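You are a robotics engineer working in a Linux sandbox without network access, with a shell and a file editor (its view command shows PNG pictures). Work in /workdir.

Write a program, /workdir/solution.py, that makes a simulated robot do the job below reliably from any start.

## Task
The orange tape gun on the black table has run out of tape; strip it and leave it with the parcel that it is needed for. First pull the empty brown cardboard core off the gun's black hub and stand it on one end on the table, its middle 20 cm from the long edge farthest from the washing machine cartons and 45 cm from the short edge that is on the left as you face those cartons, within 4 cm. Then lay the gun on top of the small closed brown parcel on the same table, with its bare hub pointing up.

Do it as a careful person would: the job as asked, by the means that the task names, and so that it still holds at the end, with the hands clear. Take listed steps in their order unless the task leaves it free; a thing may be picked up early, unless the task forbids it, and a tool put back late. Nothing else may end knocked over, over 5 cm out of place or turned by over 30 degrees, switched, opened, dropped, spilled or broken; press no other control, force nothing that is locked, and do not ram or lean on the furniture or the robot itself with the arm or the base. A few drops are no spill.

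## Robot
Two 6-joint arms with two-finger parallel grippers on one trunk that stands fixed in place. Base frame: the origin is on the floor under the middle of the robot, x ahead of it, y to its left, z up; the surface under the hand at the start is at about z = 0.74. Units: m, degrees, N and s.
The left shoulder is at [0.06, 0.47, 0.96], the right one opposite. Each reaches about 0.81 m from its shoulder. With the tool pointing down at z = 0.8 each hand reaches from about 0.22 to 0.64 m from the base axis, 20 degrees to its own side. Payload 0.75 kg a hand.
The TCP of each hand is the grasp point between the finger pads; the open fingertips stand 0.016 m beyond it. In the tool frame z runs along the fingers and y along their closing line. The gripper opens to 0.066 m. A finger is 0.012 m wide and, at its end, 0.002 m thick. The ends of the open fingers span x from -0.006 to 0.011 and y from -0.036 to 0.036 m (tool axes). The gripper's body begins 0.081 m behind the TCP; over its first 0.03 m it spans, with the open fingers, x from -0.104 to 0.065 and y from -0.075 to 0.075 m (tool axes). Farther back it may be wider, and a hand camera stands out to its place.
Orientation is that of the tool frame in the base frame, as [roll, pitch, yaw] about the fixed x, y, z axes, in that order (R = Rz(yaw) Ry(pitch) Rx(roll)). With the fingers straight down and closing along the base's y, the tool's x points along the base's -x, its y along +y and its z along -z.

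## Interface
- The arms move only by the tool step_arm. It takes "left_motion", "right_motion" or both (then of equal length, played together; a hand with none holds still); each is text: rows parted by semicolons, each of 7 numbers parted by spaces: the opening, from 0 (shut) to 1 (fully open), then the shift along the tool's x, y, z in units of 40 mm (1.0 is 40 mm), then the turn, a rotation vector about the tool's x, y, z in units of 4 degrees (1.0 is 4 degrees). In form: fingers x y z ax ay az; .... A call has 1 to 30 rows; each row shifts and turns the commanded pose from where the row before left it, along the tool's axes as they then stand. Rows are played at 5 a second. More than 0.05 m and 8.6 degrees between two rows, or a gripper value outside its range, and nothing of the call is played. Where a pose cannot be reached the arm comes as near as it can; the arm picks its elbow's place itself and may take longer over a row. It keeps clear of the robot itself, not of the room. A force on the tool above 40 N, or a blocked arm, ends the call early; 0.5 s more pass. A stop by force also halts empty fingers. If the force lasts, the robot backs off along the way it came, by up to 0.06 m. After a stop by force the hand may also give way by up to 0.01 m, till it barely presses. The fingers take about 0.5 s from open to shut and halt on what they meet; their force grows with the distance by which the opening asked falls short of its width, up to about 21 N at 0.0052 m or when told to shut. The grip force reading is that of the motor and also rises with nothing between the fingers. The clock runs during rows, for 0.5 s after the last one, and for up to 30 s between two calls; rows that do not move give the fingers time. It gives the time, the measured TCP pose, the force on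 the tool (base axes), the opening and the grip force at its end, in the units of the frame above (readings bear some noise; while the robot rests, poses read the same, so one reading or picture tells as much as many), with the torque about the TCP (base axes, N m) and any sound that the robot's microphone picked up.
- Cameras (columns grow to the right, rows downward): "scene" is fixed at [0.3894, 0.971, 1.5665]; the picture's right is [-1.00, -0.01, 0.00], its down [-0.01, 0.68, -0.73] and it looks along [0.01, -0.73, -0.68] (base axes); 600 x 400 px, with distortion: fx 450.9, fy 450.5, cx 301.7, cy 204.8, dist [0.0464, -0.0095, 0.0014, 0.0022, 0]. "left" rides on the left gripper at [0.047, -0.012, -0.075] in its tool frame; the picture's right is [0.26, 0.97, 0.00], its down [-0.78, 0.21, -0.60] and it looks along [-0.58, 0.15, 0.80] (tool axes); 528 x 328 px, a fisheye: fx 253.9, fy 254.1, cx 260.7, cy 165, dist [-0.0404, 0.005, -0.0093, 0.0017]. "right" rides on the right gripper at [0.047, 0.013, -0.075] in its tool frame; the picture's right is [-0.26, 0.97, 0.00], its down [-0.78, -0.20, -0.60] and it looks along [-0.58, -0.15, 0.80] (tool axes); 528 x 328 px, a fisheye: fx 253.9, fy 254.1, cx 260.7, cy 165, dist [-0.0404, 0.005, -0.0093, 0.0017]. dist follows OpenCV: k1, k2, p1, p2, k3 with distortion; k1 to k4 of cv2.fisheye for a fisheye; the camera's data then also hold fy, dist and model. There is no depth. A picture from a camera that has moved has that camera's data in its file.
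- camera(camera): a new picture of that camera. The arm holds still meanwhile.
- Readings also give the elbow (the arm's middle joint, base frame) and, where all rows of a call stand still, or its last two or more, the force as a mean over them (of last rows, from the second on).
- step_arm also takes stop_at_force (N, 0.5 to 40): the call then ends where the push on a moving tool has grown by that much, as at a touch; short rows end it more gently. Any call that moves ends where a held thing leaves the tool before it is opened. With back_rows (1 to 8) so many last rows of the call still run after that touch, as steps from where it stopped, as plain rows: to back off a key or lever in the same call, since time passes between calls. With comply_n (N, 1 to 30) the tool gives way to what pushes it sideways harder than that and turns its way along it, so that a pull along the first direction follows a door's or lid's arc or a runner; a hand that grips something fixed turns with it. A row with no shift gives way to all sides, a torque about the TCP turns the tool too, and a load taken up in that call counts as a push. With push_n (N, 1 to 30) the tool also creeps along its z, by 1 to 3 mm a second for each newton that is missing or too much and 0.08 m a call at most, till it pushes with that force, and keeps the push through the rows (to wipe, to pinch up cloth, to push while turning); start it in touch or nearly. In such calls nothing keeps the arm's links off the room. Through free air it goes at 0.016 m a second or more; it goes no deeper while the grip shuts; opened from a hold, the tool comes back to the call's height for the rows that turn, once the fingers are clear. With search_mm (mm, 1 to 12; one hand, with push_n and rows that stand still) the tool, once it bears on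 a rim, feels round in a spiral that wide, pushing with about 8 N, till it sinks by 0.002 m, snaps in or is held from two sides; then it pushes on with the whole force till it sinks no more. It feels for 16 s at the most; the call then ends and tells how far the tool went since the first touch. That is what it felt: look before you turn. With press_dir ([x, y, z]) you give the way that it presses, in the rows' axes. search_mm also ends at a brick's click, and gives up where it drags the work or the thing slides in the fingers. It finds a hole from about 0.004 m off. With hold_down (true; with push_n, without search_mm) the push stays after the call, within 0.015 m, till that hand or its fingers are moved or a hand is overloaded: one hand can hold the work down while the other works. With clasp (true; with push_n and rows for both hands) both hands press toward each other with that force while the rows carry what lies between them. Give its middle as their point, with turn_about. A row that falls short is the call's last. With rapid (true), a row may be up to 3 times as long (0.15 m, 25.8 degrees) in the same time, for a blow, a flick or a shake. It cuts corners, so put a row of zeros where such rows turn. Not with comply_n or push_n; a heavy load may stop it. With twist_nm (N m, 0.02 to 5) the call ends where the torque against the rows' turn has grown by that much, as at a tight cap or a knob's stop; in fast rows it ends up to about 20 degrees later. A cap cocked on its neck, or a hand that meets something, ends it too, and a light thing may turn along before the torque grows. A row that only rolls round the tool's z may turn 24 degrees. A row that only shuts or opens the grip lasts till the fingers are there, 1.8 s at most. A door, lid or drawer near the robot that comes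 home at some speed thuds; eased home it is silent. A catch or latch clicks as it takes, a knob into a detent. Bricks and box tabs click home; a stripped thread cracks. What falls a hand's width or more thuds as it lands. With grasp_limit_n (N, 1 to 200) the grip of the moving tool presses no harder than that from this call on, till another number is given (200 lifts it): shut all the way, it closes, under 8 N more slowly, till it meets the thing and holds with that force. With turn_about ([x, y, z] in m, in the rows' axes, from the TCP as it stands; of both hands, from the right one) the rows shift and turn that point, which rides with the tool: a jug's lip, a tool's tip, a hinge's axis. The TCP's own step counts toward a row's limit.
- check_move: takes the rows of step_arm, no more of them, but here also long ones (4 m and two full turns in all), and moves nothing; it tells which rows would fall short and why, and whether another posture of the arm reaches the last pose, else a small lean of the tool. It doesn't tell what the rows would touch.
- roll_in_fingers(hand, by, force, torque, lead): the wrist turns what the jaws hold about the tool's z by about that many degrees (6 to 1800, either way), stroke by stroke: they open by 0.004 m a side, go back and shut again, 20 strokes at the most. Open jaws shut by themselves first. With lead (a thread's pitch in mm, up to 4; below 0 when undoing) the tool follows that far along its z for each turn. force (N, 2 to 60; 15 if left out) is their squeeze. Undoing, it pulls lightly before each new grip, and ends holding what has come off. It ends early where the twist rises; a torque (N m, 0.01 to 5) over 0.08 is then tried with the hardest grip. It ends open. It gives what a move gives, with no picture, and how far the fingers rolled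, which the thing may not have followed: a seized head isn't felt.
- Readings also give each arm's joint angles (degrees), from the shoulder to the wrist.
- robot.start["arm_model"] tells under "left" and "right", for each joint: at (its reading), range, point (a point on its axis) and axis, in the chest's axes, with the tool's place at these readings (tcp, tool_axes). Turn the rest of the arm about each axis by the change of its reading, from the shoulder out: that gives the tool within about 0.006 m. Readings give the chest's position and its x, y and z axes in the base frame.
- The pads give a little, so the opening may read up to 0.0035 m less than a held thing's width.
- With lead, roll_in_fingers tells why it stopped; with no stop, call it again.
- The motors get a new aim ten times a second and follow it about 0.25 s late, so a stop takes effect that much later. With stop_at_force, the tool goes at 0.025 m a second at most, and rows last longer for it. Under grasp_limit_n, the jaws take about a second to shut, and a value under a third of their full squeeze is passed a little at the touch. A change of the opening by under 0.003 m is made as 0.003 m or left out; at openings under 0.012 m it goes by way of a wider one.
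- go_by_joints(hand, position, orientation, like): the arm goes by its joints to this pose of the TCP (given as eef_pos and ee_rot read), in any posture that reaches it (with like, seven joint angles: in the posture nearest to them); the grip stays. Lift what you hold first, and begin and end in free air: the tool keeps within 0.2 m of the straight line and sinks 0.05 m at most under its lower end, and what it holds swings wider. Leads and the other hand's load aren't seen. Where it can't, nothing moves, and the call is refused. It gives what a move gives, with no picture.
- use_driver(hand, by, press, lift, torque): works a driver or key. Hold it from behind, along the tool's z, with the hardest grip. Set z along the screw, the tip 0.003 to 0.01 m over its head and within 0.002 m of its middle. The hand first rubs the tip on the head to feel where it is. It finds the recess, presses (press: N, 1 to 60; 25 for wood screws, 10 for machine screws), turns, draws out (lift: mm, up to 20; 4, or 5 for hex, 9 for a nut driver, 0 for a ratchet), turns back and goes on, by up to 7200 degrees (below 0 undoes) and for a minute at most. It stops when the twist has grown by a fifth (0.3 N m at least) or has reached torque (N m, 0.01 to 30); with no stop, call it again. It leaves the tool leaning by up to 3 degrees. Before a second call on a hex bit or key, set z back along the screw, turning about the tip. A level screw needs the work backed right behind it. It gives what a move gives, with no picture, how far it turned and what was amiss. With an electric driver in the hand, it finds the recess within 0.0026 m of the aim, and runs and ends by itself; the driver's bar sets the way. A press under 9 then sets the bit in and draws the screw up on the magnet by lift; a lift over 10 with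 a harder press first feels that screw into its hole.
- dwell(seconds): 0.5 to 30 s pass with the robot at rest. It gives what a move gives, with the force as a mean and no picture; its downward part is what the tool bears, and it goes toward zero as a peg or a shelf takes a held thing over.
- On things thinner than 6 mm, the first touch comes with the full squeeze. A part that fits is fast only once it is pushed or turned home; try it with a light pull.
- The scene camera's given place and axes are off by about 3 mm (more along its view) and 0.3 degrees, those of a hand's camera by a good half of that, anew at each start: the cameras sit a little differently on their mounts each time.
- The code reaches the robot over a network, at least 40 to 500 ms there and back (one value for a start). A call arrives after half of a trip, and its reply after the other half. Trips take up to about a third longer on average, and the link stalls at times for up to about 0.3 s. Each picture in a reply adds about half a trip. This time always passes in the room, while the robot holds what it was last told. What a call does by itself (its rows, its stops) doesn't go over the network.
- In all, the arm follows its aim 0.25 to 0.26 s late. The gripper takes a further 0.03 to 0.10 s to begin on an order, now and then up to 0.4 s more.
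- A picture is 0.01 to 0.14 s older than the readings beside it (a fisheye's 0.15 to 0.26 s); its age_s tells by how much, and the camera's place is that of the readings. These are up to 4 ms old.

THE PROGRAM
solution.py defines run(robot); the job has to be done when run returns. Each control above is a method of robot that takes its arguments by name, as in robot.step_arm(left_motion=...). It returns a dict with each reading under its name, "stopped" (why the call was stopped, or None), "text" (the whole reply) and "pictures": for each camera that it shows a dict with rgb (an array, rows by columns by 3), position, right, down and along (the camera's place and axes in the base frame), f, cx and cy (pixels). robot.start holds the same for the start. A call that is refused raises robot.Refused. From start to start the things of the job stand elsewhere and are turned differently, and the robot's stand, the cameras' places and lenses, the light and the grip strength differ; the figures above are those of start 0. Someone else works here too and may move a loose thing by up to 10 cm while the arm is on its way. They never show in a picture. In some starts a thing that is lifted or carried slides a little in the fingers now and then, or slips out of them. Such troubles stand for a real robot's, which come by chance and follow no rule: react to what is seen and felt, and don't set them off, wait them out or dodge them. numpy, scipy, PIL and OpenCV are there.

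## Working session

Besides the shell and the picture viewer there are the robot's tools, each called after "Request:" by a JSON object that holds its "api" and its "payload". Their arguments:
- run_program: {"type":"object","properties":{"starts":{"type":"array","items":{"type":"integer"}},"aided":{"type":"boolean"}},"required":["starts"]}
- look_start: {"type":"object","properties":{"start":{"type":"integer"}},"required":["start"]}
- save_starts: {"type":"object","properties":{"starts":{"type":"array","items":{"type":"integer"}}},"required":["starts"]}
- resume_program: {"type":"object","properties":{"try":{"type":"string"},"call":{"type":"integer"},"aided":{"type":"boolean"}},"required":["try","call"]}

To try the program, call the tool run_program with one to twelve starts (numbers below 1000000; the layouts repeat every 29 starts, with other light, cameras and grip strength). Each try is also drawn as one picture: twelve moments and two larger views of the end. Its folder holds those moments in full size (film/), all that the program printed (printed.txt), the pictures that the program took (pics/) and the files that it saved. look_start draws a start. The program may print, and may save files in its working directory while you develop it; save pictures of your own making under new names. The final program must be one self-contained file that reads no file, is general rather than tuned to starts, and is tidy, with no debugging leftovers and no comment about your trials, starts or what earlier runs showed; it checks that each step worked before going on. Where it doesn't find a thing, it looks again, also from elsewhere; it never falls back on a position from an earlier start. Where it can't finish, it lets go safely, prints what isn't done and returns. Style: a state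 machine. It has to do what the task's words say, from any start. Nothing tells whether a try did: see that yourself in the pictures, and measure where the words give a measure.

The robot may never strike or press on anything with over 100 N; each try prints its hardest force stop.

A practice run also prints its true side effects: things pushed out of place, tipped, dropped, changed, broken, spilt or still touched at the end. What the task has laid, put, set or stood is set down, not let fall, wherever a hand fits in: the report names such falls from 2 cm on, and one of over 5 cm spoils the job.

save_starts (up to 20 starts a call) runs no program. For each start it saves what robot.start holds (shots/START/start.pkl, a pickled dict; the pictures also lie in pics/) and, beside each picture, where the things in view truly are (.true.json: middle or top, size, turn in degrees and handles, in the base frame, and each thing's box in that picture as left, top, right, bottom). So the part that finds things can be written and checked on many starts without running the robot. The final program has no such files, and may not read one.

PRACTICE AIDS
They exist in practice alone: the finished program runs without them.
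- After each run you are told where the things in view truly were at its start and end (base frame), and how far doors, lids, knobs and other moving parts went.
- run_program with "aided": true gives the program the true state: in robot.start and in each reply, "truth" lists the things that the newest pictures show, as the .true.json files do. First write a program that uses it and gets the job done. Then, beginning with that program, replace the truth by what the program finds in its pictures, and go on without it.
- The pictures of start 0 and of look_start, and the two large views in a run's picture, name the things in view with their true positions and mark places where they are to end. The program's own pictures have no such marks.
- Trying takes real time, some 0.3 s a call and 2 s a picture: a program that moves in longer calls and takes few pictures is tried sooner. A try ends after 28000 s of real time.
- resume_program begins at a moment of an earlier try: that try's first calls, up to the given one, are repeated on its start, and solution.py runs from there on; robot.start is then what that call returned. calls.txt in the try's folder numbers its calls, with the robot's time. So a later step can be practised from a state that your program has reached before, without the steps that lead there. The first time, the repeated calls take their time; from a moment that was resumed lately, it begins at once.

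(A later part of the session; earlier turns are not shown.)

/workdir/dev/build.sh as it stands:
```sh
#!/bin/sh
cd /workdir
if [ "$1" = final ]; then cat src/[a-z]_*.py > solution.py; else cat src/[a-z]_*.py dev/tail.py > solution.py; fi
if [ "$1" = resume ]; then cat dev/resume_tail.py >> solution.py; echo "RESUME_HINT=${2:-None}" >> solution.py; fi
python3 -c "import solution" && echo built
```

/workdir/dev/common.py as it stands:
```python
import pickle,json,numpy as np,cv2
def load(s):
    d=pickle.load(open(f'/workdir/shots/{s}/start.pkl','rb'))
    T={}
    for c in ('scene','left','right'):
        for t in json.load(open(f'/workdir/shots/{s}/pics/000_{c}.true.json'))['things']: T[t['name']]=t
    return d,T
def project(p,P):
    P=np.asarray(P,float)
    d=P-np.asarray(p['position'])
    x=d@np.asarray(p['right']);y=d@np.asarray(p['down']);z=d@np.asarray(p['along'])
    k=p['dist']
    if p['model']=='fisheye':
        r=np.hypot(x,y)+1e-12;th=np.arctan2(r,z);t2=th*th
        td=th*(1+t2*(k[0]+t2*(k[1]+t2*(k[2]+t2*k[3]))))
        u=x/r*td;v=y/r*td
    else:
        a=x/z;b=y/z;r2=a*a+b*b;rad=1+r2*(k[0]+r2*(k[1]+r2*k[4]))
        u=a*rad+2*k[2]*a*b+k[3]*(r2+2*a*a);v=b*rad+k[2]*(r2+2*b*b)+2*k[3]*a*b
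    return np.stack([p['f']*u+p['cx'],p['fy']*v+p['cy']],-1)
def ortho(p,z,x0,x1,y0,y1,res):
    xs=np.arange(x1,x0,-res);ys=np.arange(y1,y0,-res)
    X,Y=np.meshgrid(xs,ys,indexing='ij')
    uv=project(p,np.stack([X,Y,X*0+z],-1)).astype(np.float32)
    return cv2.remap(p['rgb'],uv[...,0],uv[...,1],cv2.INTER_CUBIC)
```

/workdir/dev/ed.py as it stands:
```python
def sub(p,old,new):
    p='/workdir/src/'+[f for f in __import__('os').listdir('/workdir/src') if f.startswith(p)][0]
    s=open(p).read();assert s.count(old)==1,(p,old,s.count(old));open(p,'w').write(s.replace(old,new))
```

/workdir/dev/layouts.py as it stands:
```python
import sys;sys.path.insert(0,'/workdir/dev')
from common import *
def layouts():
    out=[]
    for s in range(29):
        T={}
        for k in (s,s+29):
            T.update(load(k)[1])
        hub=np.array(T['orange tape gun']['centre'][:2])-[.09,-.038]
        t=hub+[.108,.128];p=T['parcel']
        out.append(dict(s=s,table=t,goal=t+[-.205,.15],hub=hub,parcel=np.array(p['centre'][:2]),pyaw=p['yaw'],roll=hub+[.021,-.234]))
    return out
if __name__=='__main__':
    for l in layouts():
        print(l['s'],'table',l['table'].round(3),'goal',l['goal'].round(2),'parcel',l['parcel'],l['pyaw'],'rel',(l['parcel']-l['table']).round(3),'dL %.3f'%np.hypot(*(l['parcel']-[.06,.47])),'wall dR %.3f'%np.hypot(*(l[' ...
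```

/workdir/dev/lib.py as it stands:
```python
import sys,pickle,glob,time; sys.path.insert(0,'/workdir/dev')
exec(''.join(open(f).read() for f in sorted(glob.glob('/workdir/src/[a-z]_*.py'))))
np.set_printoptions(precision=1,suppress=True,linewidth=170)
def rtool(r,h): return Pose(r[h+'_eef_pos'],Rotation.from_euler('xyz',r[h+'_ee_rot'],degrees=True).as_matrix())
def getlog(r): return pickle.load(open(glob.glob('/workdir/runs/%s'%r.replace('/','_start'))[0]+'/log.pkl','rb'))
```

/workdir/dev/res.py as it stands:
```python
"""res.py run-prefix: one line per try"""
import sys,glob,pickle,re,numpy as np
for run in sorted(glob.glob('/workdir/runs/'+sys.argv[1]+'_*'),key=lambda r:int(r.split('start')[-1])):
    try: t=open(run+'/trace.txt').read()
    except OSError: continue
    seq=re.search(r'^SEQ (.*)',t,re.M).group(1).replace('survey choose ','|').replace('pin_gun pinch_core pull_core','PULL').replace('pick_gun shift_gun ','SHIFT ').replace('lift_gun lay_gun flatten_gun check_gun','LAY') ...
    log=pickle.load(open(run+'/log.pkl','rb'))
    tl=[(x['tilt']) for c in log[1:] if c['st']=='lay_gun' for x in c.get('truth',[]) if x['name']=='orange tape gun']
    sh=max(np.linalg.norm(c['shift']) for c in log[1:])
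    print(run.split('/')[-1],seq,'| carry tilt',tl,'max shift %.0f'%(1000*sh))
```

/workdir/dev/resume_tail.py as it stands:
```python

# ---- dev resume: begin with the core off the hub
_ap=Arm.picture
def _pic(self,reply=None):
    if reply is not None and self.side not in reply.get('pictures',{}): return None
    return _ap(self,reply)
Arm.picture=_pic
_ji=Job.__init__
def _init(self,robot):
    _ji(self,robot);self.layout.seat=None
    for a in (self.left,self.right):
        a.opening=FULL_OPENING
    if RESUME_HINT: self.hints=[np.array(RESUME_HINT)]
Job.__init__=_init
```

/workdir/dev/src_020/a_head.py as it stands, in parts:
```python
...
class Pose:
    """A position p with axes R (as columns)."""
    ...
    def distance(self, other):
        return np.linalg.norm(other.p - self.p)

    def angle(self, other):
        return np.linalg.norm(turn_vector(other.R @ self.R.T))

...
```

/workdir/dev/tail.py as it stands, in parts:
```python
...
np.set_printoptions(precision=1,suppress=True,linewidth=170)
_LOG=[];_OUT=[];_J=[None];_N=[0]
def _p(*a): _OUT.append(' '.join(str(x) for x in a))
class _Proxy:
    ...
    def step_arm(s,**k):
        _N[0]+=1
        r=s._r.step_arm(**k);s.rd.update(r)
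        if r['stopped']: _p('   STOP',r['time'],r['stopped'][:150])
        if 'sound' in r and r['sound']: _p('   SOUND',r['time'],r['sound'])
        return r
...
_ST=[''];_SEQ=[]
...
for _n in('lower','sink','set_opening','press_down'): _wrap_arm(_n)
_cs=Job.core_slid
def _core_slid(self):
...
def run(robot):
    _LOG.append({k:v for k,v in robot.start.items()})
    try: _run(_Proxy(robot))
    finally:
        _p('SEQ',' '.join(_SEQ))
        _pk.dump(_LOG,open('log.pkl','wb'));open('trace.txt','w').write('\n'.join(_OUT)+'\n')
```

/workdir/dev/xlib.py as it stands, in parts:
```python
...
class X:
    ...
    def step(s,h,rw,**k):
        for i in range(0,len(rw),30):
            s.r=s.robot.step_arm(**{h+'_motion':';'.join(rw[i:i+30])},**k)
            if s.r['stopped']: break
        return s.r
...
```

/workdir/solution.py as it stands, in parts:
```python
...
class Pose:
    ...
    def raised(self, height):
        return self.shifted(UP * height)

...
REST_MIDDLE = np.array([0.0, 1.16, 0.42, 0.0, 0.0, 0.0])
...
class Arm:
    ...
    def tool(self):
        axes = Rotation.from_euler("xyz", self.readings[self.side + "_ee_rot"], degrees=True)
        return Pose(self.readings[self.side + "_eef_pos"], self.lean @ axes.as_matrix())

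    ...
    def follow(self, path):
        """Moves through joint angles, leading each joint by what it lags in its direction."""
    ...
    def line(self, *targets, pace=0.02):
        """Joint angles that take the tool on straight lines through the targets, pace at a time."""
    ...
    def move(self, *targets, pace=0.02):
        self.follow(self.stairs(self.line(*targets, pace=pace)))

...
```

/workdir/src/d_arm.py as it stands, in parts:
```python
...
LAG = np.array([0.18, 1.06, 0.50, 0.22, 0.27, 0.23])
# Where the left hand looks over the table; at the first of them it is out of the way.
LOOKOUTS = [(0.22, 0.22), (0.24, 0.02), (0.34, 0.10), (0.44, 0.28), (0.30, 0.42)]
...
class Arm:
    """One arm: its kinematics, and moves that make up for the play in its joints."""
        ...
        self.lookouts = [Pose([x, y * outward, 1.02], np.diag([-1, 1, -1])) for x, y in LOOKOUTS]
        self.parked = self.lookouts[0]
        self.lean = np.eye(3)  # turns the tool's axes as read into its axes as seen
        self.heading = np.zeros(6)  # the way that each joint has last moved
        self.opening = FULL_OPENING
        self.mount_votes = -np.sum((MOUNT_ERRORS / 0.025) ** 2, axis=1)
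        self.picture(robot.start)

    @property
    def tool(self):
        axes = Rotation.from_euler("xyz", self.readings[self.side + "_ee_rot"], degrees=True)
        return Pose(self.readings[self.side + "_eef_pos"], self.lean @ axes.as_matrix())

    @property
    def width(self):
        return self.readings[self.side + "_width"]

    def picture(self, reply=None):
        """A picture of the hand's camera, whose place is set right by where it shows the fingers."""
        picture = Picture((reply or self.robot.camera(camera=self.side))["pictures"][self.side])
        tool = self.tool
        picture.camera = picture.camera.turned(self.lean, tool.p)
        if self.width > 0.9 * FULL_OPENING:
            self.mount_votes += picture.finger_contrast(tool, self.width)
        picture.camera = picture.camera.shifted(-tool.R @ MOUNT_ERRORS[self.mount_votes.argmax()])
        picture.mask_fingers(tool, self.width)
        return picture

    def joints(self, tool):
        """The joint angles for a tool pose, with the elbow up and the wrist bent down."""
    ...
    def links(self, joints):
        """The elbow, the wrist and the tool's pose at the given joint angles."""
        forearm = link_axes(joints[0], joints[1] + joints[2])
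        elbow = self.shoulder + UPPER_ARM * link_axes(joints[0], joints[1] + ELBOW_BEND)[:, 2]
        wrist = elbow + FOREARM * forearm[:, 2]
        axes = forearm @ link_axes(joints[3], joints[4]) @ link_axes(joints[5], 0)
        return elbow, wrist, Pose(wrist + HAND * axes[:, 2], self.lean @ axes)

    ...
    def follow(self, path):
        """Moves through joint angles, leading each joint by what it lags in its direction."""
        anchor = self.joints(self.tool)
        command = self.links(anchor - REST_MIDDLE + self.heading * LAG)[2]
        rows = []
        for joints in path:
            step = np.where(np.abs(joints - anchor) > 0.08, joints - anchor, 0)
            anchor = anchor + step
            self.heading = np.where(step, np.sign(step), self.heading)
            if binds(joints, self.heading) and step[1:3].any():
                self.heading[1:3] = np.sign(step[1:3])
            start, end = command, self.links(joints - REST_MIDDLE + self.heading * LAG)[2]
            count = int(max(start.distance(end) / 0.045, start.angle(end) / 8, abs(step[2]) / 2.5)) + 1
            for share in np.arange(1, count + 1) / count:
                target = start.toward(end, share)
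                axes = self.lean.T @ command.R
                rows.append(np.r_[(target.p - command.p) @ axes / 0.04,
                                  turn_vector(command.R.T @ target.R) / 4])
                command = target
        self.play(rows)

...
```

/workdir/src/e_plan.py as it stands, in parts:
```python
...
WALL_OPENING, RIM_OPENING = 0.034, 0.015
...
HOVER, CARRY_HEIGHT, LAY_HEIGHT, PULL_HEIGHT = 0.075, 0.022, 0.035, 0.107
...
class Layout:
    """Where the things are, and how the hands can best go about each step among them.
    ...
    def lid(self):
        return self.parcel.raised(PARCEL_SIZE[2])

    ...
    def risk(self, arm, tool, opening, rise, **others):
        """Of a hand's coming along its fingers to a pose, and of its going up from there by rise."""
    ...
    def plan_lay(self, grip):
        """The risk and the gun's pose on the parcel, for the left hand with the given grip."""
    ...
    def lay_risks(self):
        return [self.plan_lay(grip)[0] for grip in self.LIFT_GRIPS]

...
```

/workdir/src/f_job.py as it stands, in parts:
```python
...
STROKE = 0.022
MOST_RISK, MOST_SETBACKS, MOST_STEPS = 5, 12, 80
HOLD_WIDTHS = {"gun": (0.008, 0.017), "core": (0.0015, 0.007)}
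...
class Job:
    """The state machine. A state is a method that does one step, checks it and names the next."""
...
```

```bash
cd /workdir; python3 dev/res.py 025; sed -n '/== lift_gun/,/== check_gun/p' runs/025_start22/trace.txt | grep -v "relocate\|locate gun\|recover" | sed "s/('core.*('gun/(gun/; s/the force on the tool.*//" | cut -c1-170; sed -n '/== lay_gun/,/== check_gun/p' runs/025_start23/trace.txt | grep -v "relocate\|locate gun\|recover" | sed "s/('core.*('gun/(gun/; s/the force on the tool.*//" | cut -c1-170
```

```text
025_start0 |SHIFT |pin_gun pinch_core ease_core pull_core stand_core |LAY |finish | carry tilt [3] max shift 6
025_start20 |SHIFT |pin_gun pinch_core ease_core pull_core stand_core |LAY |finish | carry tilt [2] max shift 21
025_start21 |SHIFT |pin_gun pinch_core ease_core pull_core stand_core |LAY |finish | carry tilt [4] max shift 10
025_start22 |SHIFT |pin_gun pinch_core ease_core pull_core stand_core |lift_gun lay_gun! lay_gun! lay_gun! lay_gun! lay_gun! lay_gun! lay_gun! lay_gun! lay_gun flatten_gun check_gun |finish | carry tilt [5] max shift 9
025_start23 |SHIFT |pin_gun pinch_core ease_core pull_core stand_core |lift_gun lay_gun! lay_gun! lay_gun flatten_gun check_gun |finish | carry tilt [2] max shift 10
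025_start24 |draw_gun |pin_gun pinch_core ease_core pull_core stand_core |LAY |finish | carry tilt [2] max shift 20
025_start25 |SHIFT |pin_gun pinch_core ease_core! survey search choose pin_gun pinch_core ease_core pull_core stand_core |LAY |finish | carry tilt [1] max shift 18
025_start26 |draw_gun |pin_gun pinch_core ease_core pull_core stand_core |LAY |finish | carry tilt [5] max shift 14
025_start27 |SHIFT |pin_gun pinch_core ease_core pull_core stand_core |LAY |finish | carry tilt [3] max shift 15
025_start28 |SHIFT |pin_gun pinch_core ease_core pull_core stand_core |LAY |finish | carry tilt [8] max shift 17
== lift_gun t136 call 63 shift [ 3.8 -4.  -2.6]
     plan_lift 0.21
  pic 16 left t143 (gun', [0.362, -0.108, 0.782], -85.0, 0) ('parcel', [0.601, 0.078, 0.8], -54.0, 0)
  pic 17 scene t143 (gun', [0.362, -0.108, 0.782], -85.0, 0) ('parcel', [0.601, 0.078, 0.8], -54.0, 0)
  pic 18 left t148 (gun', [0.362, -0.108, 0.782], -85.0, 0) ('parcel', [0.601, 0.078, 0.8], -54.0, 0)
      track gun [269.6 -75.8 735.5] yaw 3 tilt 0.4 m0.76 s0.54 c0.00 ok
     lower left [1.7 0.5 0.8] F [-10.6  19.    5.4] q [-59.  48.  71. -23.  30.  41.]
     set_opening left (0,) w 0.013 [358.  -92.5 811.3] F [-12.2  20.7   5. ]
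     hold left 0.013 [358.  -92.5 811.3] F [-12.2  20.7   5. ]
     hold left 0.013 [354.  -88.  813.3] F [  5.4  -8.4 -14.9]
== lay_gun t154 call 72 shift [ 4.4 -3.7 -2.3]
     plan_lay 0.09
   STOP 156.2 stopped in row 7 (left hand): 
   SETBACK stopped in row 7 (left hand): 
== lay_gun t156 call 73 shift [ 4.4 -3.7 -2.3]
     plan_lay 0.09
   STOP 158.6 stopped in row 6 (left hand): 
   SETBACK stopped in row 6 (left hand): 
== lay_gun t159 call 74 shift [ 4.4 -3.7 -2.3]
     plan_lay 0.09
   STOP 161.7 stopped in row 2 (left hand): 
   SETBACK stopped in row 2 (left hand): 
== lay_gun t162 call 76 shift [ 4.4 -3.7 -2.3]
     plan_lay 0.09
   STOP 167.3 stopped in row 12 (left hand): 
   SETBACK stopped in row 12 (left hand): 
== lay_gun t167 call 78 shift [ 4.4 -3.7 -2.3]
     plan_lay 0.09
   STOP 169.4 stopped in row 5 (left hand): 
   SETBACK stopped in row 5 (left hand): 
== lay_gun t169 call 79 shift [ 4.4 -3.7 -2.3]
     plan_lay 0.09
   STOP 170.8 stopped in row 3 (left hand): 
   SETBACK stopped in row 3 (left hand): 
== lay_gun t171 call 80 shift [ 4.4 -3.7 -2.3]
     plan_lay 0.09
   STOP 172.9 stopped in row 5 (left hand): 
   SETBACK stopped in row 5 (left hand): 
== lay_gun t173 call 81 shift [ 4.4 -3.7 -2.3]
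     plan_lay 0.09
   STOP 174.5 stopped in row 3 (left hand): 
   SETBACK stopped in row 3 (left hand): 
== lay_gun t174 call 82 shift [ 4.4 -3.7 -2.3]
     plan_lay 0.09
  pic 19 scene t194 (gun', [0.607, 0.116, 0.947], -24.0, 5) ('parcel', [0.601, 0.078, 0.8], -54.0, 0)
     hold left 0.0127 [588.9 120.8 978. ] F [-7.3  4.9 -2.6]
     lower left [-1.1  1.5 -2.7] F [-5.8  2.2 -0.1] q [-36.  36.  68.  15.  42. -23.]
     sink left () w 0.0127 [588.9 124.7 934.6] F [ 7.7 -7.4  6.6]
== flatten_gun t199 call 90 shift [ 4.4 -3.7 -2.3]
     set_opening left (0.022,) w 0.0218 [589.1 124.9 934.1] F [ 7.4 -6.   7.2]
     set_opening left (0.034,) w 0.0347 [577.6 109.2 933.8] F [ 3.2 -0.9  3.9]
== check_gun t205 call 94 shift [ 4.4 -3.7 -2.3]
== lay_gun t165 call 74 shift [ 9.2  2.5 -0.5]
     plan_lay 0.15
   STOP 167.1 stopped in row 6 (left hand): 
   SETBACK stopped in row 6 (left hand): 
== lay_gun t167 call 75 shift [ 9.2  2.5 -0.5]
     plan_lay 0.15
   STOP 169.4 stopped in row 6 (left hand): 
   SETBACK stopped in row 6 (left hand): 
== lay_gun t169 call 76 shift [ 9.2  2.5 -0.5]
     plan_lay 0.15
  pic 19 scene t192 (gun', [0.618, 0.052, 0.935], -29.0, 2) ('parcel', [0.604, 0.011, 0.8], 167.0, 0)
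     hold left 0.0127 [598.9  58.4 967.8] F [-23.5  20.   -7.7]
     lower left [-1.  -1.3 -1.8] F [-21.6  20.2  -6.2] q [-41.  42.  60.  19.  36. -27.]
     sink left () w 0.0128 [598.2  55.5 935. ] F [ 14.9 -13.9   9.3]
== flatten_gun t198 call 87 shift [ 9.2  2.5 -0.5]
     set_opening left (0.022,) w 0.0218 [598.8  55.1 936. ] F [10.9 -9.1  3.8]
     set_opening left (0.034,) w 0.0338 [593.9  49.7 935.4] F [ 9.2 -8.6  2.7]
== check_gun t210 call 91 shift [ 9.2  2.5 -0.5]
```

```bash
cd /workdir; python3 - <<'E'
s=open('dev/tail.py').read()
s=s.replace("""        r=s._r.step_arm(**k);s.rd.update(r)
""","""        side='left' if 'left_motion' in k else 'right';q0=np.array(s.rd[side+'_joint angles'])
        r=s._r.step_arm(**k);s.rd.update(r)
        _STEPS.append(dict(st=_ST[0],side=side,k=k,q0=q0,r={a:b for a,b in r.items() if a not in('pictures','text','truth')},path=_PATH[0]));_PATH[0]=None
""")
s=s.replace("_LOG=[];","_LOG=[];_STEPS=[];_PATH=[None];")
s=s.replace("_pk.dump(_LOG,open('log.pkl','wb'));","_pk.dump(_LOG,open('log.pkl','wb'));_pk.dump(_STEPS,open('steps.pkl','wb'));")
s=s.replace("_cs=Job.core_slid","""_fo=Arm.follow
def _follow(self,path):
    _PATH[0]=np.array([self.joints(self.tool)]+list(path));_fo(self,path)
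Arm.follow=_follow
_cs=Job.core_slid""")
open('dev/tail.py','w').write(s)
E
dev/build.sh
```

```text
built
```

Request:
{"api": "run_program", "payload": {"starts": [22], "aided": true}}

```text
start 22: the program ran to its end; ended at 222 s after 101 calls; force stops 5, the hardest at 40 N; side effects: none; picture: runs/026_start22/film.png
truly, at the start (base frame, m): empty tape core middle [0.397, -0.227, 0.783], turned 60.0 degrees; packing table top [0.505, -0.1, 0.74], turned -90.0 degrees; orange tape gun middle [0.487, -0.266, 0.782], turned -90.0 degrees; parcel middle [0.601, 0.078, 0.8], turned -54.0 degrees; orange gun brake knob middle [0.397, -0.228, 0.823], turned to 0.0 degrees (shut 0.0, open 180.0); orange gun hub middle [0.397, -0.229, 0.777], turned to -0.0 degrees (shut 0.0, open 360.0); orange gun wiper middle [0.396, -0.346, 0.782], turned to 0.0 degrees (shut -20.0, open 50.0); orange gun roller middle [0.461, -0.326, 0.782], turned to -0.0 degrees (shut 0.0, open 360.0); orange gun tape guide middle [0.488, -0.308, 0.786], turned to -0.2 degrees (shut 0.0, open 38.0)
truly, at the end (base frame, m): empty tape core middle [0.303, 0.041, 0.776], turned 100.0 degrees; packing table top [0.505, -0.1, 0.74], turned -90.0 degrees; orange tape gun middle [0.604, 0.105, 0.902], turned -24.0 degrees; parcel middle [0.601, 0.078, 0.8], turned -54.0 degrees; orange gun hub spring middle [0.512, 0.068, 0.898], slid to -0.0 (shut 0.0, open 0.004); orange gun brake knob middle [0.533, 0.039, 0.943], turned to 0.0 degrees (shut 0.0, open 180.0); orange gun hub middle [0.533, 0.038, 0.898], turned to -0.9 degrees (shut 0.0, open 360.0); clear tape roll middle [0.418, -0.462, 0.776], turned -165.0 degrees
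truly, parts that move: orange gun brake knob turns from 0 (shut) to 180 (open) degrees: 0 at the start, 0 to 0 on the way, 0 at the end; orange gun hub turns from 0 (shut) to 360 (open) degrees: -0 at the start, -2.2 to -0 on the way, -0.9 at the end; orange gun wiper turns from -20 (shut) to 50 (open) degrees: 0 at the start, -0.1 to 0 on the way, -0 at the end; orange gun roller turns from 0 (shut) to 360 (open) degrees: -0 at the start, -0.1 to -0 on the way, -0.1 at the end; orange gun tape guide turns from 0 (shut) to 38 (open) degrees: -0.2 at the start, -0.2 to -0.2 on the way, -0.2 at the end; orange gun hub spring slides from 0 (shut) to 4 (open) mm: 1.6 at the start, -0 to 2.5 on the way, -0 at the end
Setback in lay_gun: stopped in row 4 (left hand): the force on the tool passed its limit at 40 N (the readings are from after the stop); the commanded pose is now the measured one
Setback in lay_gun: stopped in row 6 (left hand): the force on the tool passed its limit at 40 N (the readings are from after the stop); the commanded pose is now the measured one
Setback in lay_gun: stopped in row 6 (left hand): the force on the tool passed its limit at 40 N (the readings are from after the stop); the commanded pose is now the measured one
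Setback in lay_gun: stopped in row 12 (left hand): the force on the tool passed its limit at 40 N (the readings are from after the stop); the commanded pose is now the measured one
Setback in lay_gun: stopped in row 3 (left hand): the force on the tool passed its limit at 40 N (the readings are from after the stop); the commanded pose is now the measured one
Done: the core stands on its place and the gun lies on the parcel.
```

```bash
cd /workdir; cat > dev/steps.py <<'E'
import sys,pickle,glob,numpy as np
np.set_printoptions(precision=1,suppress=True,linewidth=170)
S=pickle.load(open(glob.glob('runs/'+sys.argv[1].replace('/','_start'))[0]+'/steps.pkl','rb'))
for s in S:
    if s['st'] in sys.argv[2].split('+'):
        r=s['r'];h=s['side'];q=np.array(r[h+'_joint angles'])
        print(s['st'],h,'t%.0f'%r['time'],'rows',s['k'][h+'_motion'].count(';')+1,(r['stopped'] or '')[11:18],'p',np.array(r[h+'_eef_pos'])*1000,'F',np.array(r[h+'_contact_force']))
        if s['path'] is not None and len(sys.argv)>3: print('     ',' '.join('(%.1f %.1f %.1f)'%tuple(j[:3]) for j in s['path'][:8]))
E
python3 dev/steps.py 026/22 lift_gun+lay_gun v | tail -42 | cut -c1-175
```

```text
lift_gun left t151 rows 14  p [346.5 -48.1 869.3] F [-10.7  15.4   1.9]
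      (-57.7 -12.1 109.9) (-57.6 -8.8 108.0) (-57.6 -5.5 106.1) (-57.5 -2.2 104.2) (-57.5 1.1 102.3) (-57.4 4.4 100.4) (-57.4 7.7 98.5) (-57.3 11.0 96.6)
lift_gun left t156 rows 4  p [353.3 -71.9 840. ] F [-9.5 16.8  4.2]
      (-57.0 34.4 83.4) (-57.2 36.1 82.0) (-57.4 37.8 80.5) (-57.6 39.4 78.9) (-57.9 41.1 77.2)
lift_gun left t158 rows 2  p [354.6 -78.6 829.5] F [-10.8  18.1   3.2]
      (-57.9 41.2 77.3) (-58.0 42.2 76.5) (-58.1 43.2 75.7)
lift_gun left t159 rows 5  p [355.5 -89.  811.1] F [-10.3  19.3   6.3]
      (-58.2 43.4 75.3) (-58.3 44.2 74.6) (-58.4 44.9 73.9) (-58.5 45.7 73.2) (-58.5 46.4 72.5) (-58.6 47.2 71.7)
lift_gun left t160 rows 2  p [356.6 -90.  811.5] F [-12.   20.7   3.9]
lift_gun left t162 rows 3  p [352.9 -86.4 814.6] F [  8.4 -11.6 -14.4]
      (-58.6 47.3 71.5) (-58.6 46.5 71.4) (-58.6 45.8 71.3) (-58.6 45.1 71.1)
lay_gun left t164 rows 6 row 4 ( p [351.4 -87.1 836.8] F [ 3.5 -5.   0.4]
      (-58.7 46.7 71.2) (-58.7 45.0 68.8) (-58.7 43.2 66.3) (-58.7 41.4 63.9) (-58.7 39.6 61.5) (-58.7 37.8 59.0) (-58.7 36.0 56.6)
lay_gun left t166 rows 6 row 6 ( p [347.4 -79.5 844.7] F [ 5.6 -7.2 -0.8]
      (-58.7 46.6 65.2) (-58.7 45.7 64.7) (-58.7 44.7 64.1) (-58.7 43.9 63.3) (-58.7 43.1 62.4) (-58.7 42.3 61.4) (-58.7 41.7 60.3)
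lay_gun left t168 rows 6 row 6 ( p [344.2 -73.8 867.9] F [  5.7 -10.    0.4]
      (-58.7 46.5 62.6) (-58.7 45.7 61.9) (-58.7 44.9 61.2) (-58.7 44.2 60.3) (-58.7 43.5 59.4) (-58.7 42.9 58.3) (-58.7 42.4 57.1)
lay_gun left t170 rows 6  p [343.1 -73.4 928.5] F [  0.2  -0.6 -13.9]
      (-58.8 45.9 58.0) (-58.8 45.3 57.1) (-58.8 44.7 56.0) (-58.8 44.2 54.9) (-58.8 43.8 53.5) (-58.8 43.4 52.0) (-58.8 43.2 50.4)
lay_gun left t174 rows 23 row 12  p [353.7 -65.  964. ] F [-6.3  8.8 -5.9]
      (-58.9 43.3 51.2) (-58.8 43.0 48.6) (-58.8 43.0 46.5) (-58.8 42.8 44.1) (-58.8 42.8 44.1) (-58.8 43.1 44.3) (-58.8 43.1 44.3) (-57.9 41.3 44.1)
lay_gun left t175 rows 24 row 3 ( p [358.2 -58.1 957.1] F [-5.7  9.1 -4.3]
      (-57.8 43.1 44.5) (-56.9 41.4 44.3) (-56.9 41.4 44.3) (-56.9 41.5 47.4) (-56.9 41.5 47.4) (-56.0 40.0 47.3) (-56.0 40.0 47.3) (-56.0 40.1 50.1)
lay_gun left t181 rows 26  p [406.7 -21.4 952.1] F [ 10.6 -13.3   0.5]
      (-57.3 42.7 46.2) (-56.5 41.2 46.0) (-56.5 41.2 46.0) (-56.5 41.4 48.8) (-56.5 41.4 48.8) (-55.7 40.0 48.7) (-55.7 40.0 48.7) (-55.7 40.1 51.1)
lay_gun left t186 rows 19  p [445.7  13.5 964.9] F [ 10.1 -11.6   1.4]
      (-52.7 37.0 58.2) (-51.6 35.5 58.0) (-51.6 35.5 58.0) (-51.6 35.6 59.8) (-51.6 35.6 59.8) (-50.8 34.8 59.7) (-50.8 34.8 59.7) (-50.8 35.0 61.1)
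lay_gun left t190 rows 21  p [498.5  49.9 969.8] F [ 9.6 -9.1  2.2]
      (-48.8 33.2 63.1) (-48.2 33.2 62.9) (-47.4 32.7 62.8) (-47.4 32.7 62.8) (-47.4 32.8 63.8) (-47.4 32.8 63.8) (-46.6 32.3 63.7) (-46.6 32.3 63.7)
lay_gun left t193 rows 8  p [542.2  86.3 973.7] F [-17.2  14.7  -7.5]
      (-44.2 32.3 65.0) (-43.4 31.8 64.8) (-43.4 31.8 64.8) (-43.4 32.0 66.4) (-43.4 32.0 66.4) (-42.6 32.0 66.6) (-41.8 32.1 66.7) (-41.0 32.2 66.8)
lay_gun left t194 rows 5  p [588.5 120.9 968.2] F [-21.5  16.2  -6.7]
      (-40.3 31.9 66.5) (-39.5 32.7 66.4) (-38.8 33.1 66.1) (-38.0 33.5 65.7) (-37.3 34.0 65.2) (-36.6 34.5 64.5)
lay_gun left t197 rows 7  p [587.8 123.8 938.1] F [ 2.8 -2.6  2.9]
      (-36.6 34.5 64.5) (-36.6 34.6 65.1) (-36.6 34.8 65.6) (-36.6 35.0 66.1) (-36.6 35.2 66.6) (-36.6 35.4 67.1) (-36.6 35.6 67.5) (-36.6 35.9 68.0)
lay_gun left t199 rows 2  p [587.  120.8 936.3] F [ 3. -2.  3.]
      (-36.4 35.7 68.0) (-36.5 35.8 68.0) (-36.6 35.9 68.0)
lay_gun left t200 rows 2  p [588.4 119.7 935.2] F [ 7.3 -3.3  6.5]
      (-36.7 35.9 68.0) (-36.7 36.1 68.4) (-36.7 36.4 68.8)
```

```bash
cd /workdir; grep -n "== lay_gun" runs/026_start22/trace.txt | head -1; cat src/[a-z]_*.py > solution.py; cat >> solution.py <<'E'

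np.set_printoptions(precision=1,suppress=True,linewidth=170)
Arm.picture=lambda self,reply=None: None
def run(robot):
    rd=dict(robot.start);a=Arm(robot,'left',rd);a.opening=0;a.heading=-np.sign(REST_MIDDLE)
    low=a.tool;q0=a.joints(low)
    def rep(n,f):
        try: f();s='ok  '
        except Setback as e: s='STOP '+str(e)[11:17]
        print(n,s,a.joints(a.tool)[1:3],'z%.0f'%(a.tool.p[2]*1000),np.array(rd['left_contact_force']))
    def down():
        for _ in range(2):
            try: a.move(low,pace=0.008);break
            except Setback: print('  down stop')
    for k in range(2):
        rep('line12',lambda:a.follow(a.line(low.raised(0.07),pace=0.012)));down()
        rep('line6',lambda:a.follow(a.line(low.raised(0.07),pace=0.006)));down()
        rep('line3',lambda:a.follow(a.line(low.raised(0.07),pace=0.003)));down()
        rep('shoulder',lambda:a.follow(list(np.linspace(q0,q0-[0,6,0.2,0,-6,0],12)[1:])));down()
        rep('elbow',lambda:a.follow(list(np.linspace(q0,q0-[0,0,10,0,-10,0],8)[1:])));down()
E
```

```text
122:== lay_gun t162 call 76 shift [ 4.5 -3.4 -2.8]
```

Request:
{"api": "resume_program", "payload": {"try": "026_start22", "call": 73, "aided": true}}

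```text
start 22: the program ran to its end; ended at 212 s after 20 calls; force stops 0; side effects: tape gun is still touched; picture: runs/027_start22/film.png
truly, at the start (base frame, m): empty tape core middle [0.397, -0.227, 0.783], turned 60.0 degrees; packing table top [0.505, -0.1, 0.74], turned -90.0 degrees; orange tape gun middle [0.487, -0.266, 0.782], turned -90.0 degrees; parcel middle [0.601, 0.078, 0.8], turned -54.0 degrees; orange gun brake knob middle [0.397, -0.228, 0.823], turned to 0.0 degrees (shut 0.0, open 180.0); orange gun hub middle [0.397, -0.229, 0.777], turned to -0.0 degrees (shut 0.0, open 360.0); orange gun wiper middle [0.396, -0.346, 0.782], turned to 0.0 degrees (shut -20.0, open 50.0); orange gun roller middle [0.461, -0.326, 0.782], turned to -0.0 degrees (shut 0.0, open 360.0); orange gun tape guide middle [0.488, -0.308, 0.786], turned to -0.2 degrees (shut 0.0, open 38.0)
truly, at the end (base frame, m): empty tape core middle [0.303, 0.041, 0.776], turned 100.0 degrees; packing table top [0.505, -0.1, 0.74], turned -90.0 degrees; orange tape gun middle [0.364, -0.108, 0.782], turned -85.0 degrees; parcel middle [0.601, 0.078, 0.8], turned -54.0 degrees; orange gun brake knob middle [0.272, -0.077, 0.823], turned to 0.0 degrees (shut 0.0, open 180.0); orange gun tape guide middle [0.369, -0.149, 0.786], turned to -0.2 degrees (shut 0.0, open 38.0); orange gun hub middle [0.271, -0.078, 0.777], turned to -0.9 degrees (shut 0.0, open 360.0); orange gun roller middle [0.343, -0.17, 0.782], turned to -0.1 degrees (shut 0.0, open 360.0); orange gun wiper middle [0.28, -0.195, 0.782], turned to 0.0 degrees (shut -20.0, open 50.0); clear tape roll middle [0.418, -0.462, 0.776], turned -165.0 degrees
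truly, parts that move: orange gun brake knob turns from 0 (shut) to 180 (open) degrees: 0 at the start, 0 to 0 on the way, 0 at the end; orange gun hub turns from 0 (shut) to 360 (open) degrees: -0 at the start, -2.2 to -0 on the way, -0.9 at the end; orange gun wiper turns from -20 (shut) to 50 (open) degrees: 0 at the start, 0 to 0 on the way, 0 at the end; orange gun roller turns from 0 (shut) to 360 (open) degrees: -0 at the start, -0.1 to -0 on the way, -0.1 at the end; orange gun tape guide turns from 0 (shut) to 38 (open) degrees: -0.2 at the start, -0.2 to -0.2 on the way, -0.2 at the end
line12 ok   [40.1 72.1] z869 [-0.7  0.7 -8.8]
line6 ok   [37.8 72. ] z894 [ -0.9   1.3 -10.3]
line3 ok   [37.4 72.9] z894 [-0.6  0.3 -9.6]
shoulder ok   [38.  75.1] z880 [ 1.4 -1.4 -9.5]
elbow ok   [43.7 65.4] z877 [-11.7  20.7   0.3]
line12 ok   [37.5 72.3] z897 [-0.7  1.4 -9.9]
line6 ok   [37.5 72.8] z893 [ 0.4  0.2 -8.8]
line3 ok   [37.6 72.5] z894 [ 0.6  1.9 -9.6]
shoulder ok   [38.  75.1] z880 [ -1.5   1.4 -10.1]
elbow ok   [43.4 65.8] z877 [-13.3  21.3   0.4]
```

Request:
{"api": "resume_program", "payload": {"try": "026_start22", "call": 76, "aided": true}}

```text
start 22: the program ran to its end; ended at 216 s after 20 calls; force stops 1, the hardest at 40 N; side effects: tape gun is still touched; picture: runs/028_start22/film.png
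truly, at the start (base frame, m): empty tape core middle [0.397, -0.227, 0.783], turned 60.0 degrees; packing table top [0.505, -0.1, 0.74], turned -90.0 degrees; orange tape gun middle [0.487, -0.266, 0.782], turned -90.0 degrees; parcel middle [0.601, 0.078, 0.8], turned -54.0 degrees; orange gun brake knob middle [0.397, -0.228, 0.823], turned to 0.0 degrees (shut 0.0, open 180.0); orange gun hub middle [0.397, -0.229, 0.777], turned to -0.0 degrees (shut 0.0, open 360.0); orange gun wiper middle [0.396, -0.346, 0.782], turned to 0.0 degrees (shut -20.0, open 50.0); orange gun roller middle [0.461, -0.326, 0.782], turned to -0.0 degrees (shut 0.0, open 360.0); orange gun tape guide middle [0.488, -0.308, 0.786], turned to -0.2 degrees (shut 0.0, open 38.0)
truly, at the end (base frame, m): empty tape core middle [0.303, 0.041, 0.776], turned 100.0 degrees; packing table top [0.505, -0.1, 0.74], turned -90.0 degrees; orange tape gun middle [0.359, -0.106, 0.788], turned -84.0 degrees; parcel middle [0.601, 0.078, 0.8], turned -54.0 degrees; orange gun tape guide middle [0.364, -0.147, 0.792], turned to -0.2 degrees (shut 0.0, open 38.0); orange gun roller middle [0.339, -0.169, 0.789], turned to -0.2 degrees (shut 0.0, open 360.0); orange gun brake knob middle [0.267, -0.077, 0.832], turned to 0.0 degrees (shut 0.0, open 180.0); orange gun hub spring middle [0.28, -0.045, 0.786], slid to -0.0 (shut 0.0, open 0.004); orange gun hub middle [0.265, -0.078, 0.787], turned to -0.9 degrees (shut 0.0, open 360.0); orange gun wiper middle [0.276, -0.195, 0.792], turned to -0.0 degrees (shut -20.0, open 50.0); clear tape roll middle [0.418, -0.462, 0.776], turned -165.0 degrees
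truly, parts that move: orange gun brake knob turns from 0 (shut) to 180 (open) degrees: 0 at the start, 0 to 0 on the way, 0 at the end; orange gun hub turns from 0 (shut) to 360 (open) degrees: -0 at the start, -0.9 to -0 on the way, -0.9 at the end; orange gun wiper turns from -20 (shut) to 50 (open) degrees: 0 at the start, 0 to 0 on the way, -0 at the end; orange gun roller turns from 0 (shut) to 360 (open) degrees: -0 at the start, -0.2 to -0 on the way, -0.2 at the end; orange gun tape guide turns from 0 (shut) to 38 (open) degrees: -0.2 at the start, -0.2 to -0.2 on the way, -0.2 at the end; orange gun hub spring slides from 0 (shut) to 4 (open) mm: -0 at the start, -0 to -0 on the way, -0 at the end
line12 ok   [40.7 68.6] z881 [  0.7  -0.9 -14.3]
line6 ok   [41.2 69.5] z872 [ -1.5   0.6 -15.1]
line3 ok   [41.2 68.8] z876 [  0.2  -0.5 -14.8]
shoulder ok   [41.6 71. ] z863 [  5.9  -7.3 -14.3]
elbow ok   [46.7 61.8] z862 [-13.2  23.5  -3.4]
line12 STOP row 6  [46.4 68.5] z822 [ 4.1 -7.2 -0.4]
line6 ok   [41.3 69. ] z873 [  0.8   0.  -14.7]
line3 ok   [41.5 68.8] z872 [ -0.7   0.  -15.1]
shoulder ok   [41.4 71.1] z864 [  0.6  -4.6 -13.6]
elbow ok   [46.7 61.8] z862 [-14.8  24.   -3.3]
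```

```bash
cd /workdir; cat dev/t_plan.py | head -60
```

```text
import sys,time; sys.path.insert(0,'/workdir/dev')
from layouts import layouts
from common import load
exec(open('/workdir/dev/lib.py').read())
np.set_printoptions(precision=2,suppress=True,linewidth=160)
class Rb: start=load(0)[0]
rd=dict(Rb.start)
L,R=Arm(Rb,'left',rd),Arm(Rb,'right',rd)
def make(l):
    w=Layout(L,R);w.table=Pose([*l['table'],.74]);w.parcel=Pose.level(*l['parcel'],.74,l['pyaw']);w.roll=Pose([*l['roll'],.74]);w.gun=Pose([*l['hub'],.74]);return w
if __name__=='__main__':
  print(Layout(L,R).crowding)
  for g in Layout.LIFT_GRIPS[2:3]+Layout.SHIFT_GRIPS[2:3]: print(g.p,g.R[:,0],g.R[:,2])
  for l in layouts():
    if sys.argv[1:] and str(l['s']) not in sys.argv[1:]: continue
    w=make(l);t0=time.time();r0=w.spot_risk(w.gun,w.lay_risks());sg=w.shift_grip_risk(w.gun);o='%2d now %.2f sg %.2f'%(l['s'],min(r0,99),min(sg,99))
    if sg>.5:
        rr,grip=w.plan_draw_grip();rd_,sh=w.plan_draw(grip);o+=' DRAW %.2f %.2f %s'%(rr,rd_,sh[:2]);w.gun=w.gun.shifted(sh)
    r,grip,way=w.plan_spot();t=time.time()-t0
    if grip is None: print(o,'none');continue
    sp=way[-1];rc,place=w.plan_core_place(sp);rp,pin,pg=w.plan_pull(sp);rl,lg=w.plan_lift(sp,place,w.lay_risks());ry,lay=w.plan_lay(lg);rs=w.plan_shift(sp)[0];w.gun=sp
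    print(o,'risk %.2f'%r,'spot',sp.p[:2],'%.0f'%sp.yaw,'w',len(way),'shift %.2f/%.0f'%(rs,180-grip.tilt),'core %.2f stand %.2f pull %.2f (%d,%d) lift %.2f lay %.2f/%.0f'%(rc,w.plan_stand(L,place,pg)[0],rp,Layout.PIN_GRIPS.index(pin),Layout.PULL_GRIPS.index(pg),rl-ry,ry,180-lg.tilt),'gap %.0f'%(1000*w.gap(sp.carry(GUN_BALLS),core=w.goal)),'t%.1f'%t)
```

```bash
cd /workdir; cat > dev/x2.py <<'E'
exec(open('dev/lib.py').read())
from common import load
class Rb: start=load(0)[0]
rd=dict(Rb.start);L,R=Arm(Rb,'left',rd),Arm(Rb,'right',rd)
for run in sorted(glob.glob('runs/025_*')+glob.glob('runs/021_*')):
    log=pickle.load(open(run+'/log.pkl','rb'));t=open(run+'/trace.txt').read()
    c=[c for c in log[1:] if c['st']=='lift_gun'][-1];w=Layout(L,R)
    for n,v in c['layout'].items(): setattr(w,n,Pose(*v))
    L.lean=c['lean']['left'];lr=w.lay_risks();o=[]
    for g,r in zip(w.LIFT_GRIPS,lr):
        rise=w.lid.p[2]+LAY_HEIGHT-w.gun.p[2];tool=w.gun*g
        rk=w.risk(L,tool,WALL_OPENING,rise,core=w.core)+r
        o.append('%.2f(%.0f %.0f %.0f)'%(min(rk,9),L.joints(tool)[2],L.joints(tool.raised(rise))[2],L.joints((w.plan_lay(g)[1]*g).raised(LAY_HEIGHT))[2]))
    print(run[5:],t.count('STOP'),*o)
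E
python3 dev/x2.py
```

```text
021_start10 0 9.00(11 11 11) 9.00(46 11 11) 1.21(62 47 41) 0.49(74 63 53) 0.33(82 75 55) 0.33(86 81 57)
021_start13 1 9.00(11 11 11) 9.00(22 11 49) 9.00(43 11 53) 0.82(54 38 56) 0.30(60 50 57) 0.33(63 57 59)
021_start14 0 9.00(11 11 11) 4.76(51 24 31) 0.75(65 50 48) 0.31(75 65 51) 0.19(83 76 60) 0.20(87 82 56)
021_start19 0 9.00(11 11 11) 9.00(47 11 39) 0.72(63 47 53) 0.37(74 63 56) 0.80(82 75 57) 2.03(86 81 60)
021_start5 0 9.00(46 11 11) 1.83(69 53 33) 0.60(80 68 49) 0.31(88 79 52) 0.27(95 88 61) 0.40(98 93 62)
025_start0 0 9.00(11 11 45) 9.00(33 11 56) 1.39(52 31 66) 0.20(64 52 76) 0.21(73 64 76) 0.36(77 71 82)
025_start20 0 9.00(11 11 11) 9.00(47 11 34) 0.78(63 48 49) 0.42(74 64 53) 0.90(82 75 61) 2.41(86 82 57)
025_start21 0 9.00(11 11 61) 0.67(58 37 75) 0.12(73 59 85) 0.29(84 74 86) 2.79(92 85 94) 9.00(97 92 99)
025_start22 8 9.00(11 11 35) 9.00(39 11 49) 0.59(59 41 60) 0.20(71 60 63) 0.50(80 73 65) 1.04(85 79 72)
025_start23 2 9.00(11 11 11) 9.00(11 11 35) 9.00(43 11 50) 0.62(57 43 53) 0.30(66 58 62) 0.37(71 65 58)
025_start24 0 9.00(11 11 11) 9.00(41 11 29) 0.95(59 41 47) 0.35(71 59 58) 0.21(79 71 60) 0.20(83 78 56)
025_start25 1 9.00(11 11 11) 1.66(57 35 47) 0.43(71 57 52) 0.23(81 71 61) 0.24(88 81 63) 0.32(92 87 58)
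025_start26 0 9.00(11 11 42) 9.00(18 11 53) 9.00(45 11 63) 0.38(57 43 66) 0.12(66 57 74) 0.12(70 64 80)
025_start27 0 9.00(39 11 51) 0.26(68 51 60) 0.11(80 68 69) 0.42(91 81 79) 3.08(98 91 79) 9.00(102 97 85)
025_start28 0 9.00(11 11 55) 5.60(49 18 70) 0.25(62 47 81) 0.09(72 61 82) 0.20(78 71 90) 0.49(81 76 95)
```

```bash
cd /workdir; cat > /tmp/e.py <<'E'
exec(open('dev/ed.py').read())
sub('d','''        command = self.links(anchor - REST_MIDDLE + self.heading * LAG)[2]
        rows = []
''','''        aim = anchor - REST_MIDDLE + self.heading * LAG
        command, rows = self.links(aim)[2], []
''')
sub('d','''            start, end = command, self.links(joints - REST_MIDDLE + self.heading * LAG)[2]
            count = int(max(start.distance(end) / 0.045, start.angle(end) / 8, abs(step[2]) / 2.5)) + 1
''','''            lift, aim = aim[1], joints - REST_MIDDLE + self.heading * LAG
            lift -= aim[1]
            start, end = command, self.links(aim)[2]
            count = 1 + int(max(start.distance(end) / 0.045, start.angle(end) / 8, abs(step[2]) / ELBOW_PACE,
                                lift / LADEN_PACE * self.laden))
''')
sub('d','''    def picture(self, reply=None):''','''    @property
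    def laden(self):
        """Whether the fingers are shut on more than the core's thin wall."""
        return self.opening == 0 and self.width > 0.008

    def picture(self, reply=None):''')
sub('d','''# Where the left hand looks''','''# In a row, the elbow turns by this at most, and a laden shoulder lifts by this; more would stop the arm.
ELBOW_PACE, LADEN_PACE = 2.5, 0.7
# Where the left hand looks''')
sub('f','5, 12, 80','5, 20, 100')
E
python3 /tmp/e.py; sed -n '/def follow/,/self.play(rows)/p' src/d_arm.py; dev/build.sh
```

```text
    def follow(self, path):
        """Moves through joint angles, leading each joint by what it lags in its direction."""
        anchor = self.joints(self.tool)
        aim = anchor - REST_MIDDLE + self.heading * LAG
        command, rows = self.links(aim)[2], []
        for joints in path:
            step = np.where(np.abs(joints - anchor) > 0.08, joints - anchor, 0)
            anchor = anchor + step
            self.heading = np.where(step, np.sign(step), self.heading)
            if binds(joints, self.heading) and step[1:3].any():
                self.heading[1:3] = np.sign(step[1:3])
            lift, aim = aim[1], joints - REST_MIDDLE + self.heading * LAG
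            lift -= aim[1]
            start, end = command, self.links(aim)[2]
            count = 1 + int(max(start.distance(end) / 0.045, start.angle(end) / 8, abs(step[2]) / ELBOW_PACE,
                                lift / LADEN_PACE * self.laden))
            for share in np.arange(1, count + 1) / count:
                target = start.toward(end, share)
                axes = self.lean.T @ command.R
                rows.append(np.r_[(target.p - command.p) @ axes / 0.04,
                                  turn_vector(command.R.T @ target.R) / 4])
                command = target
        self.play(rows)
built
```

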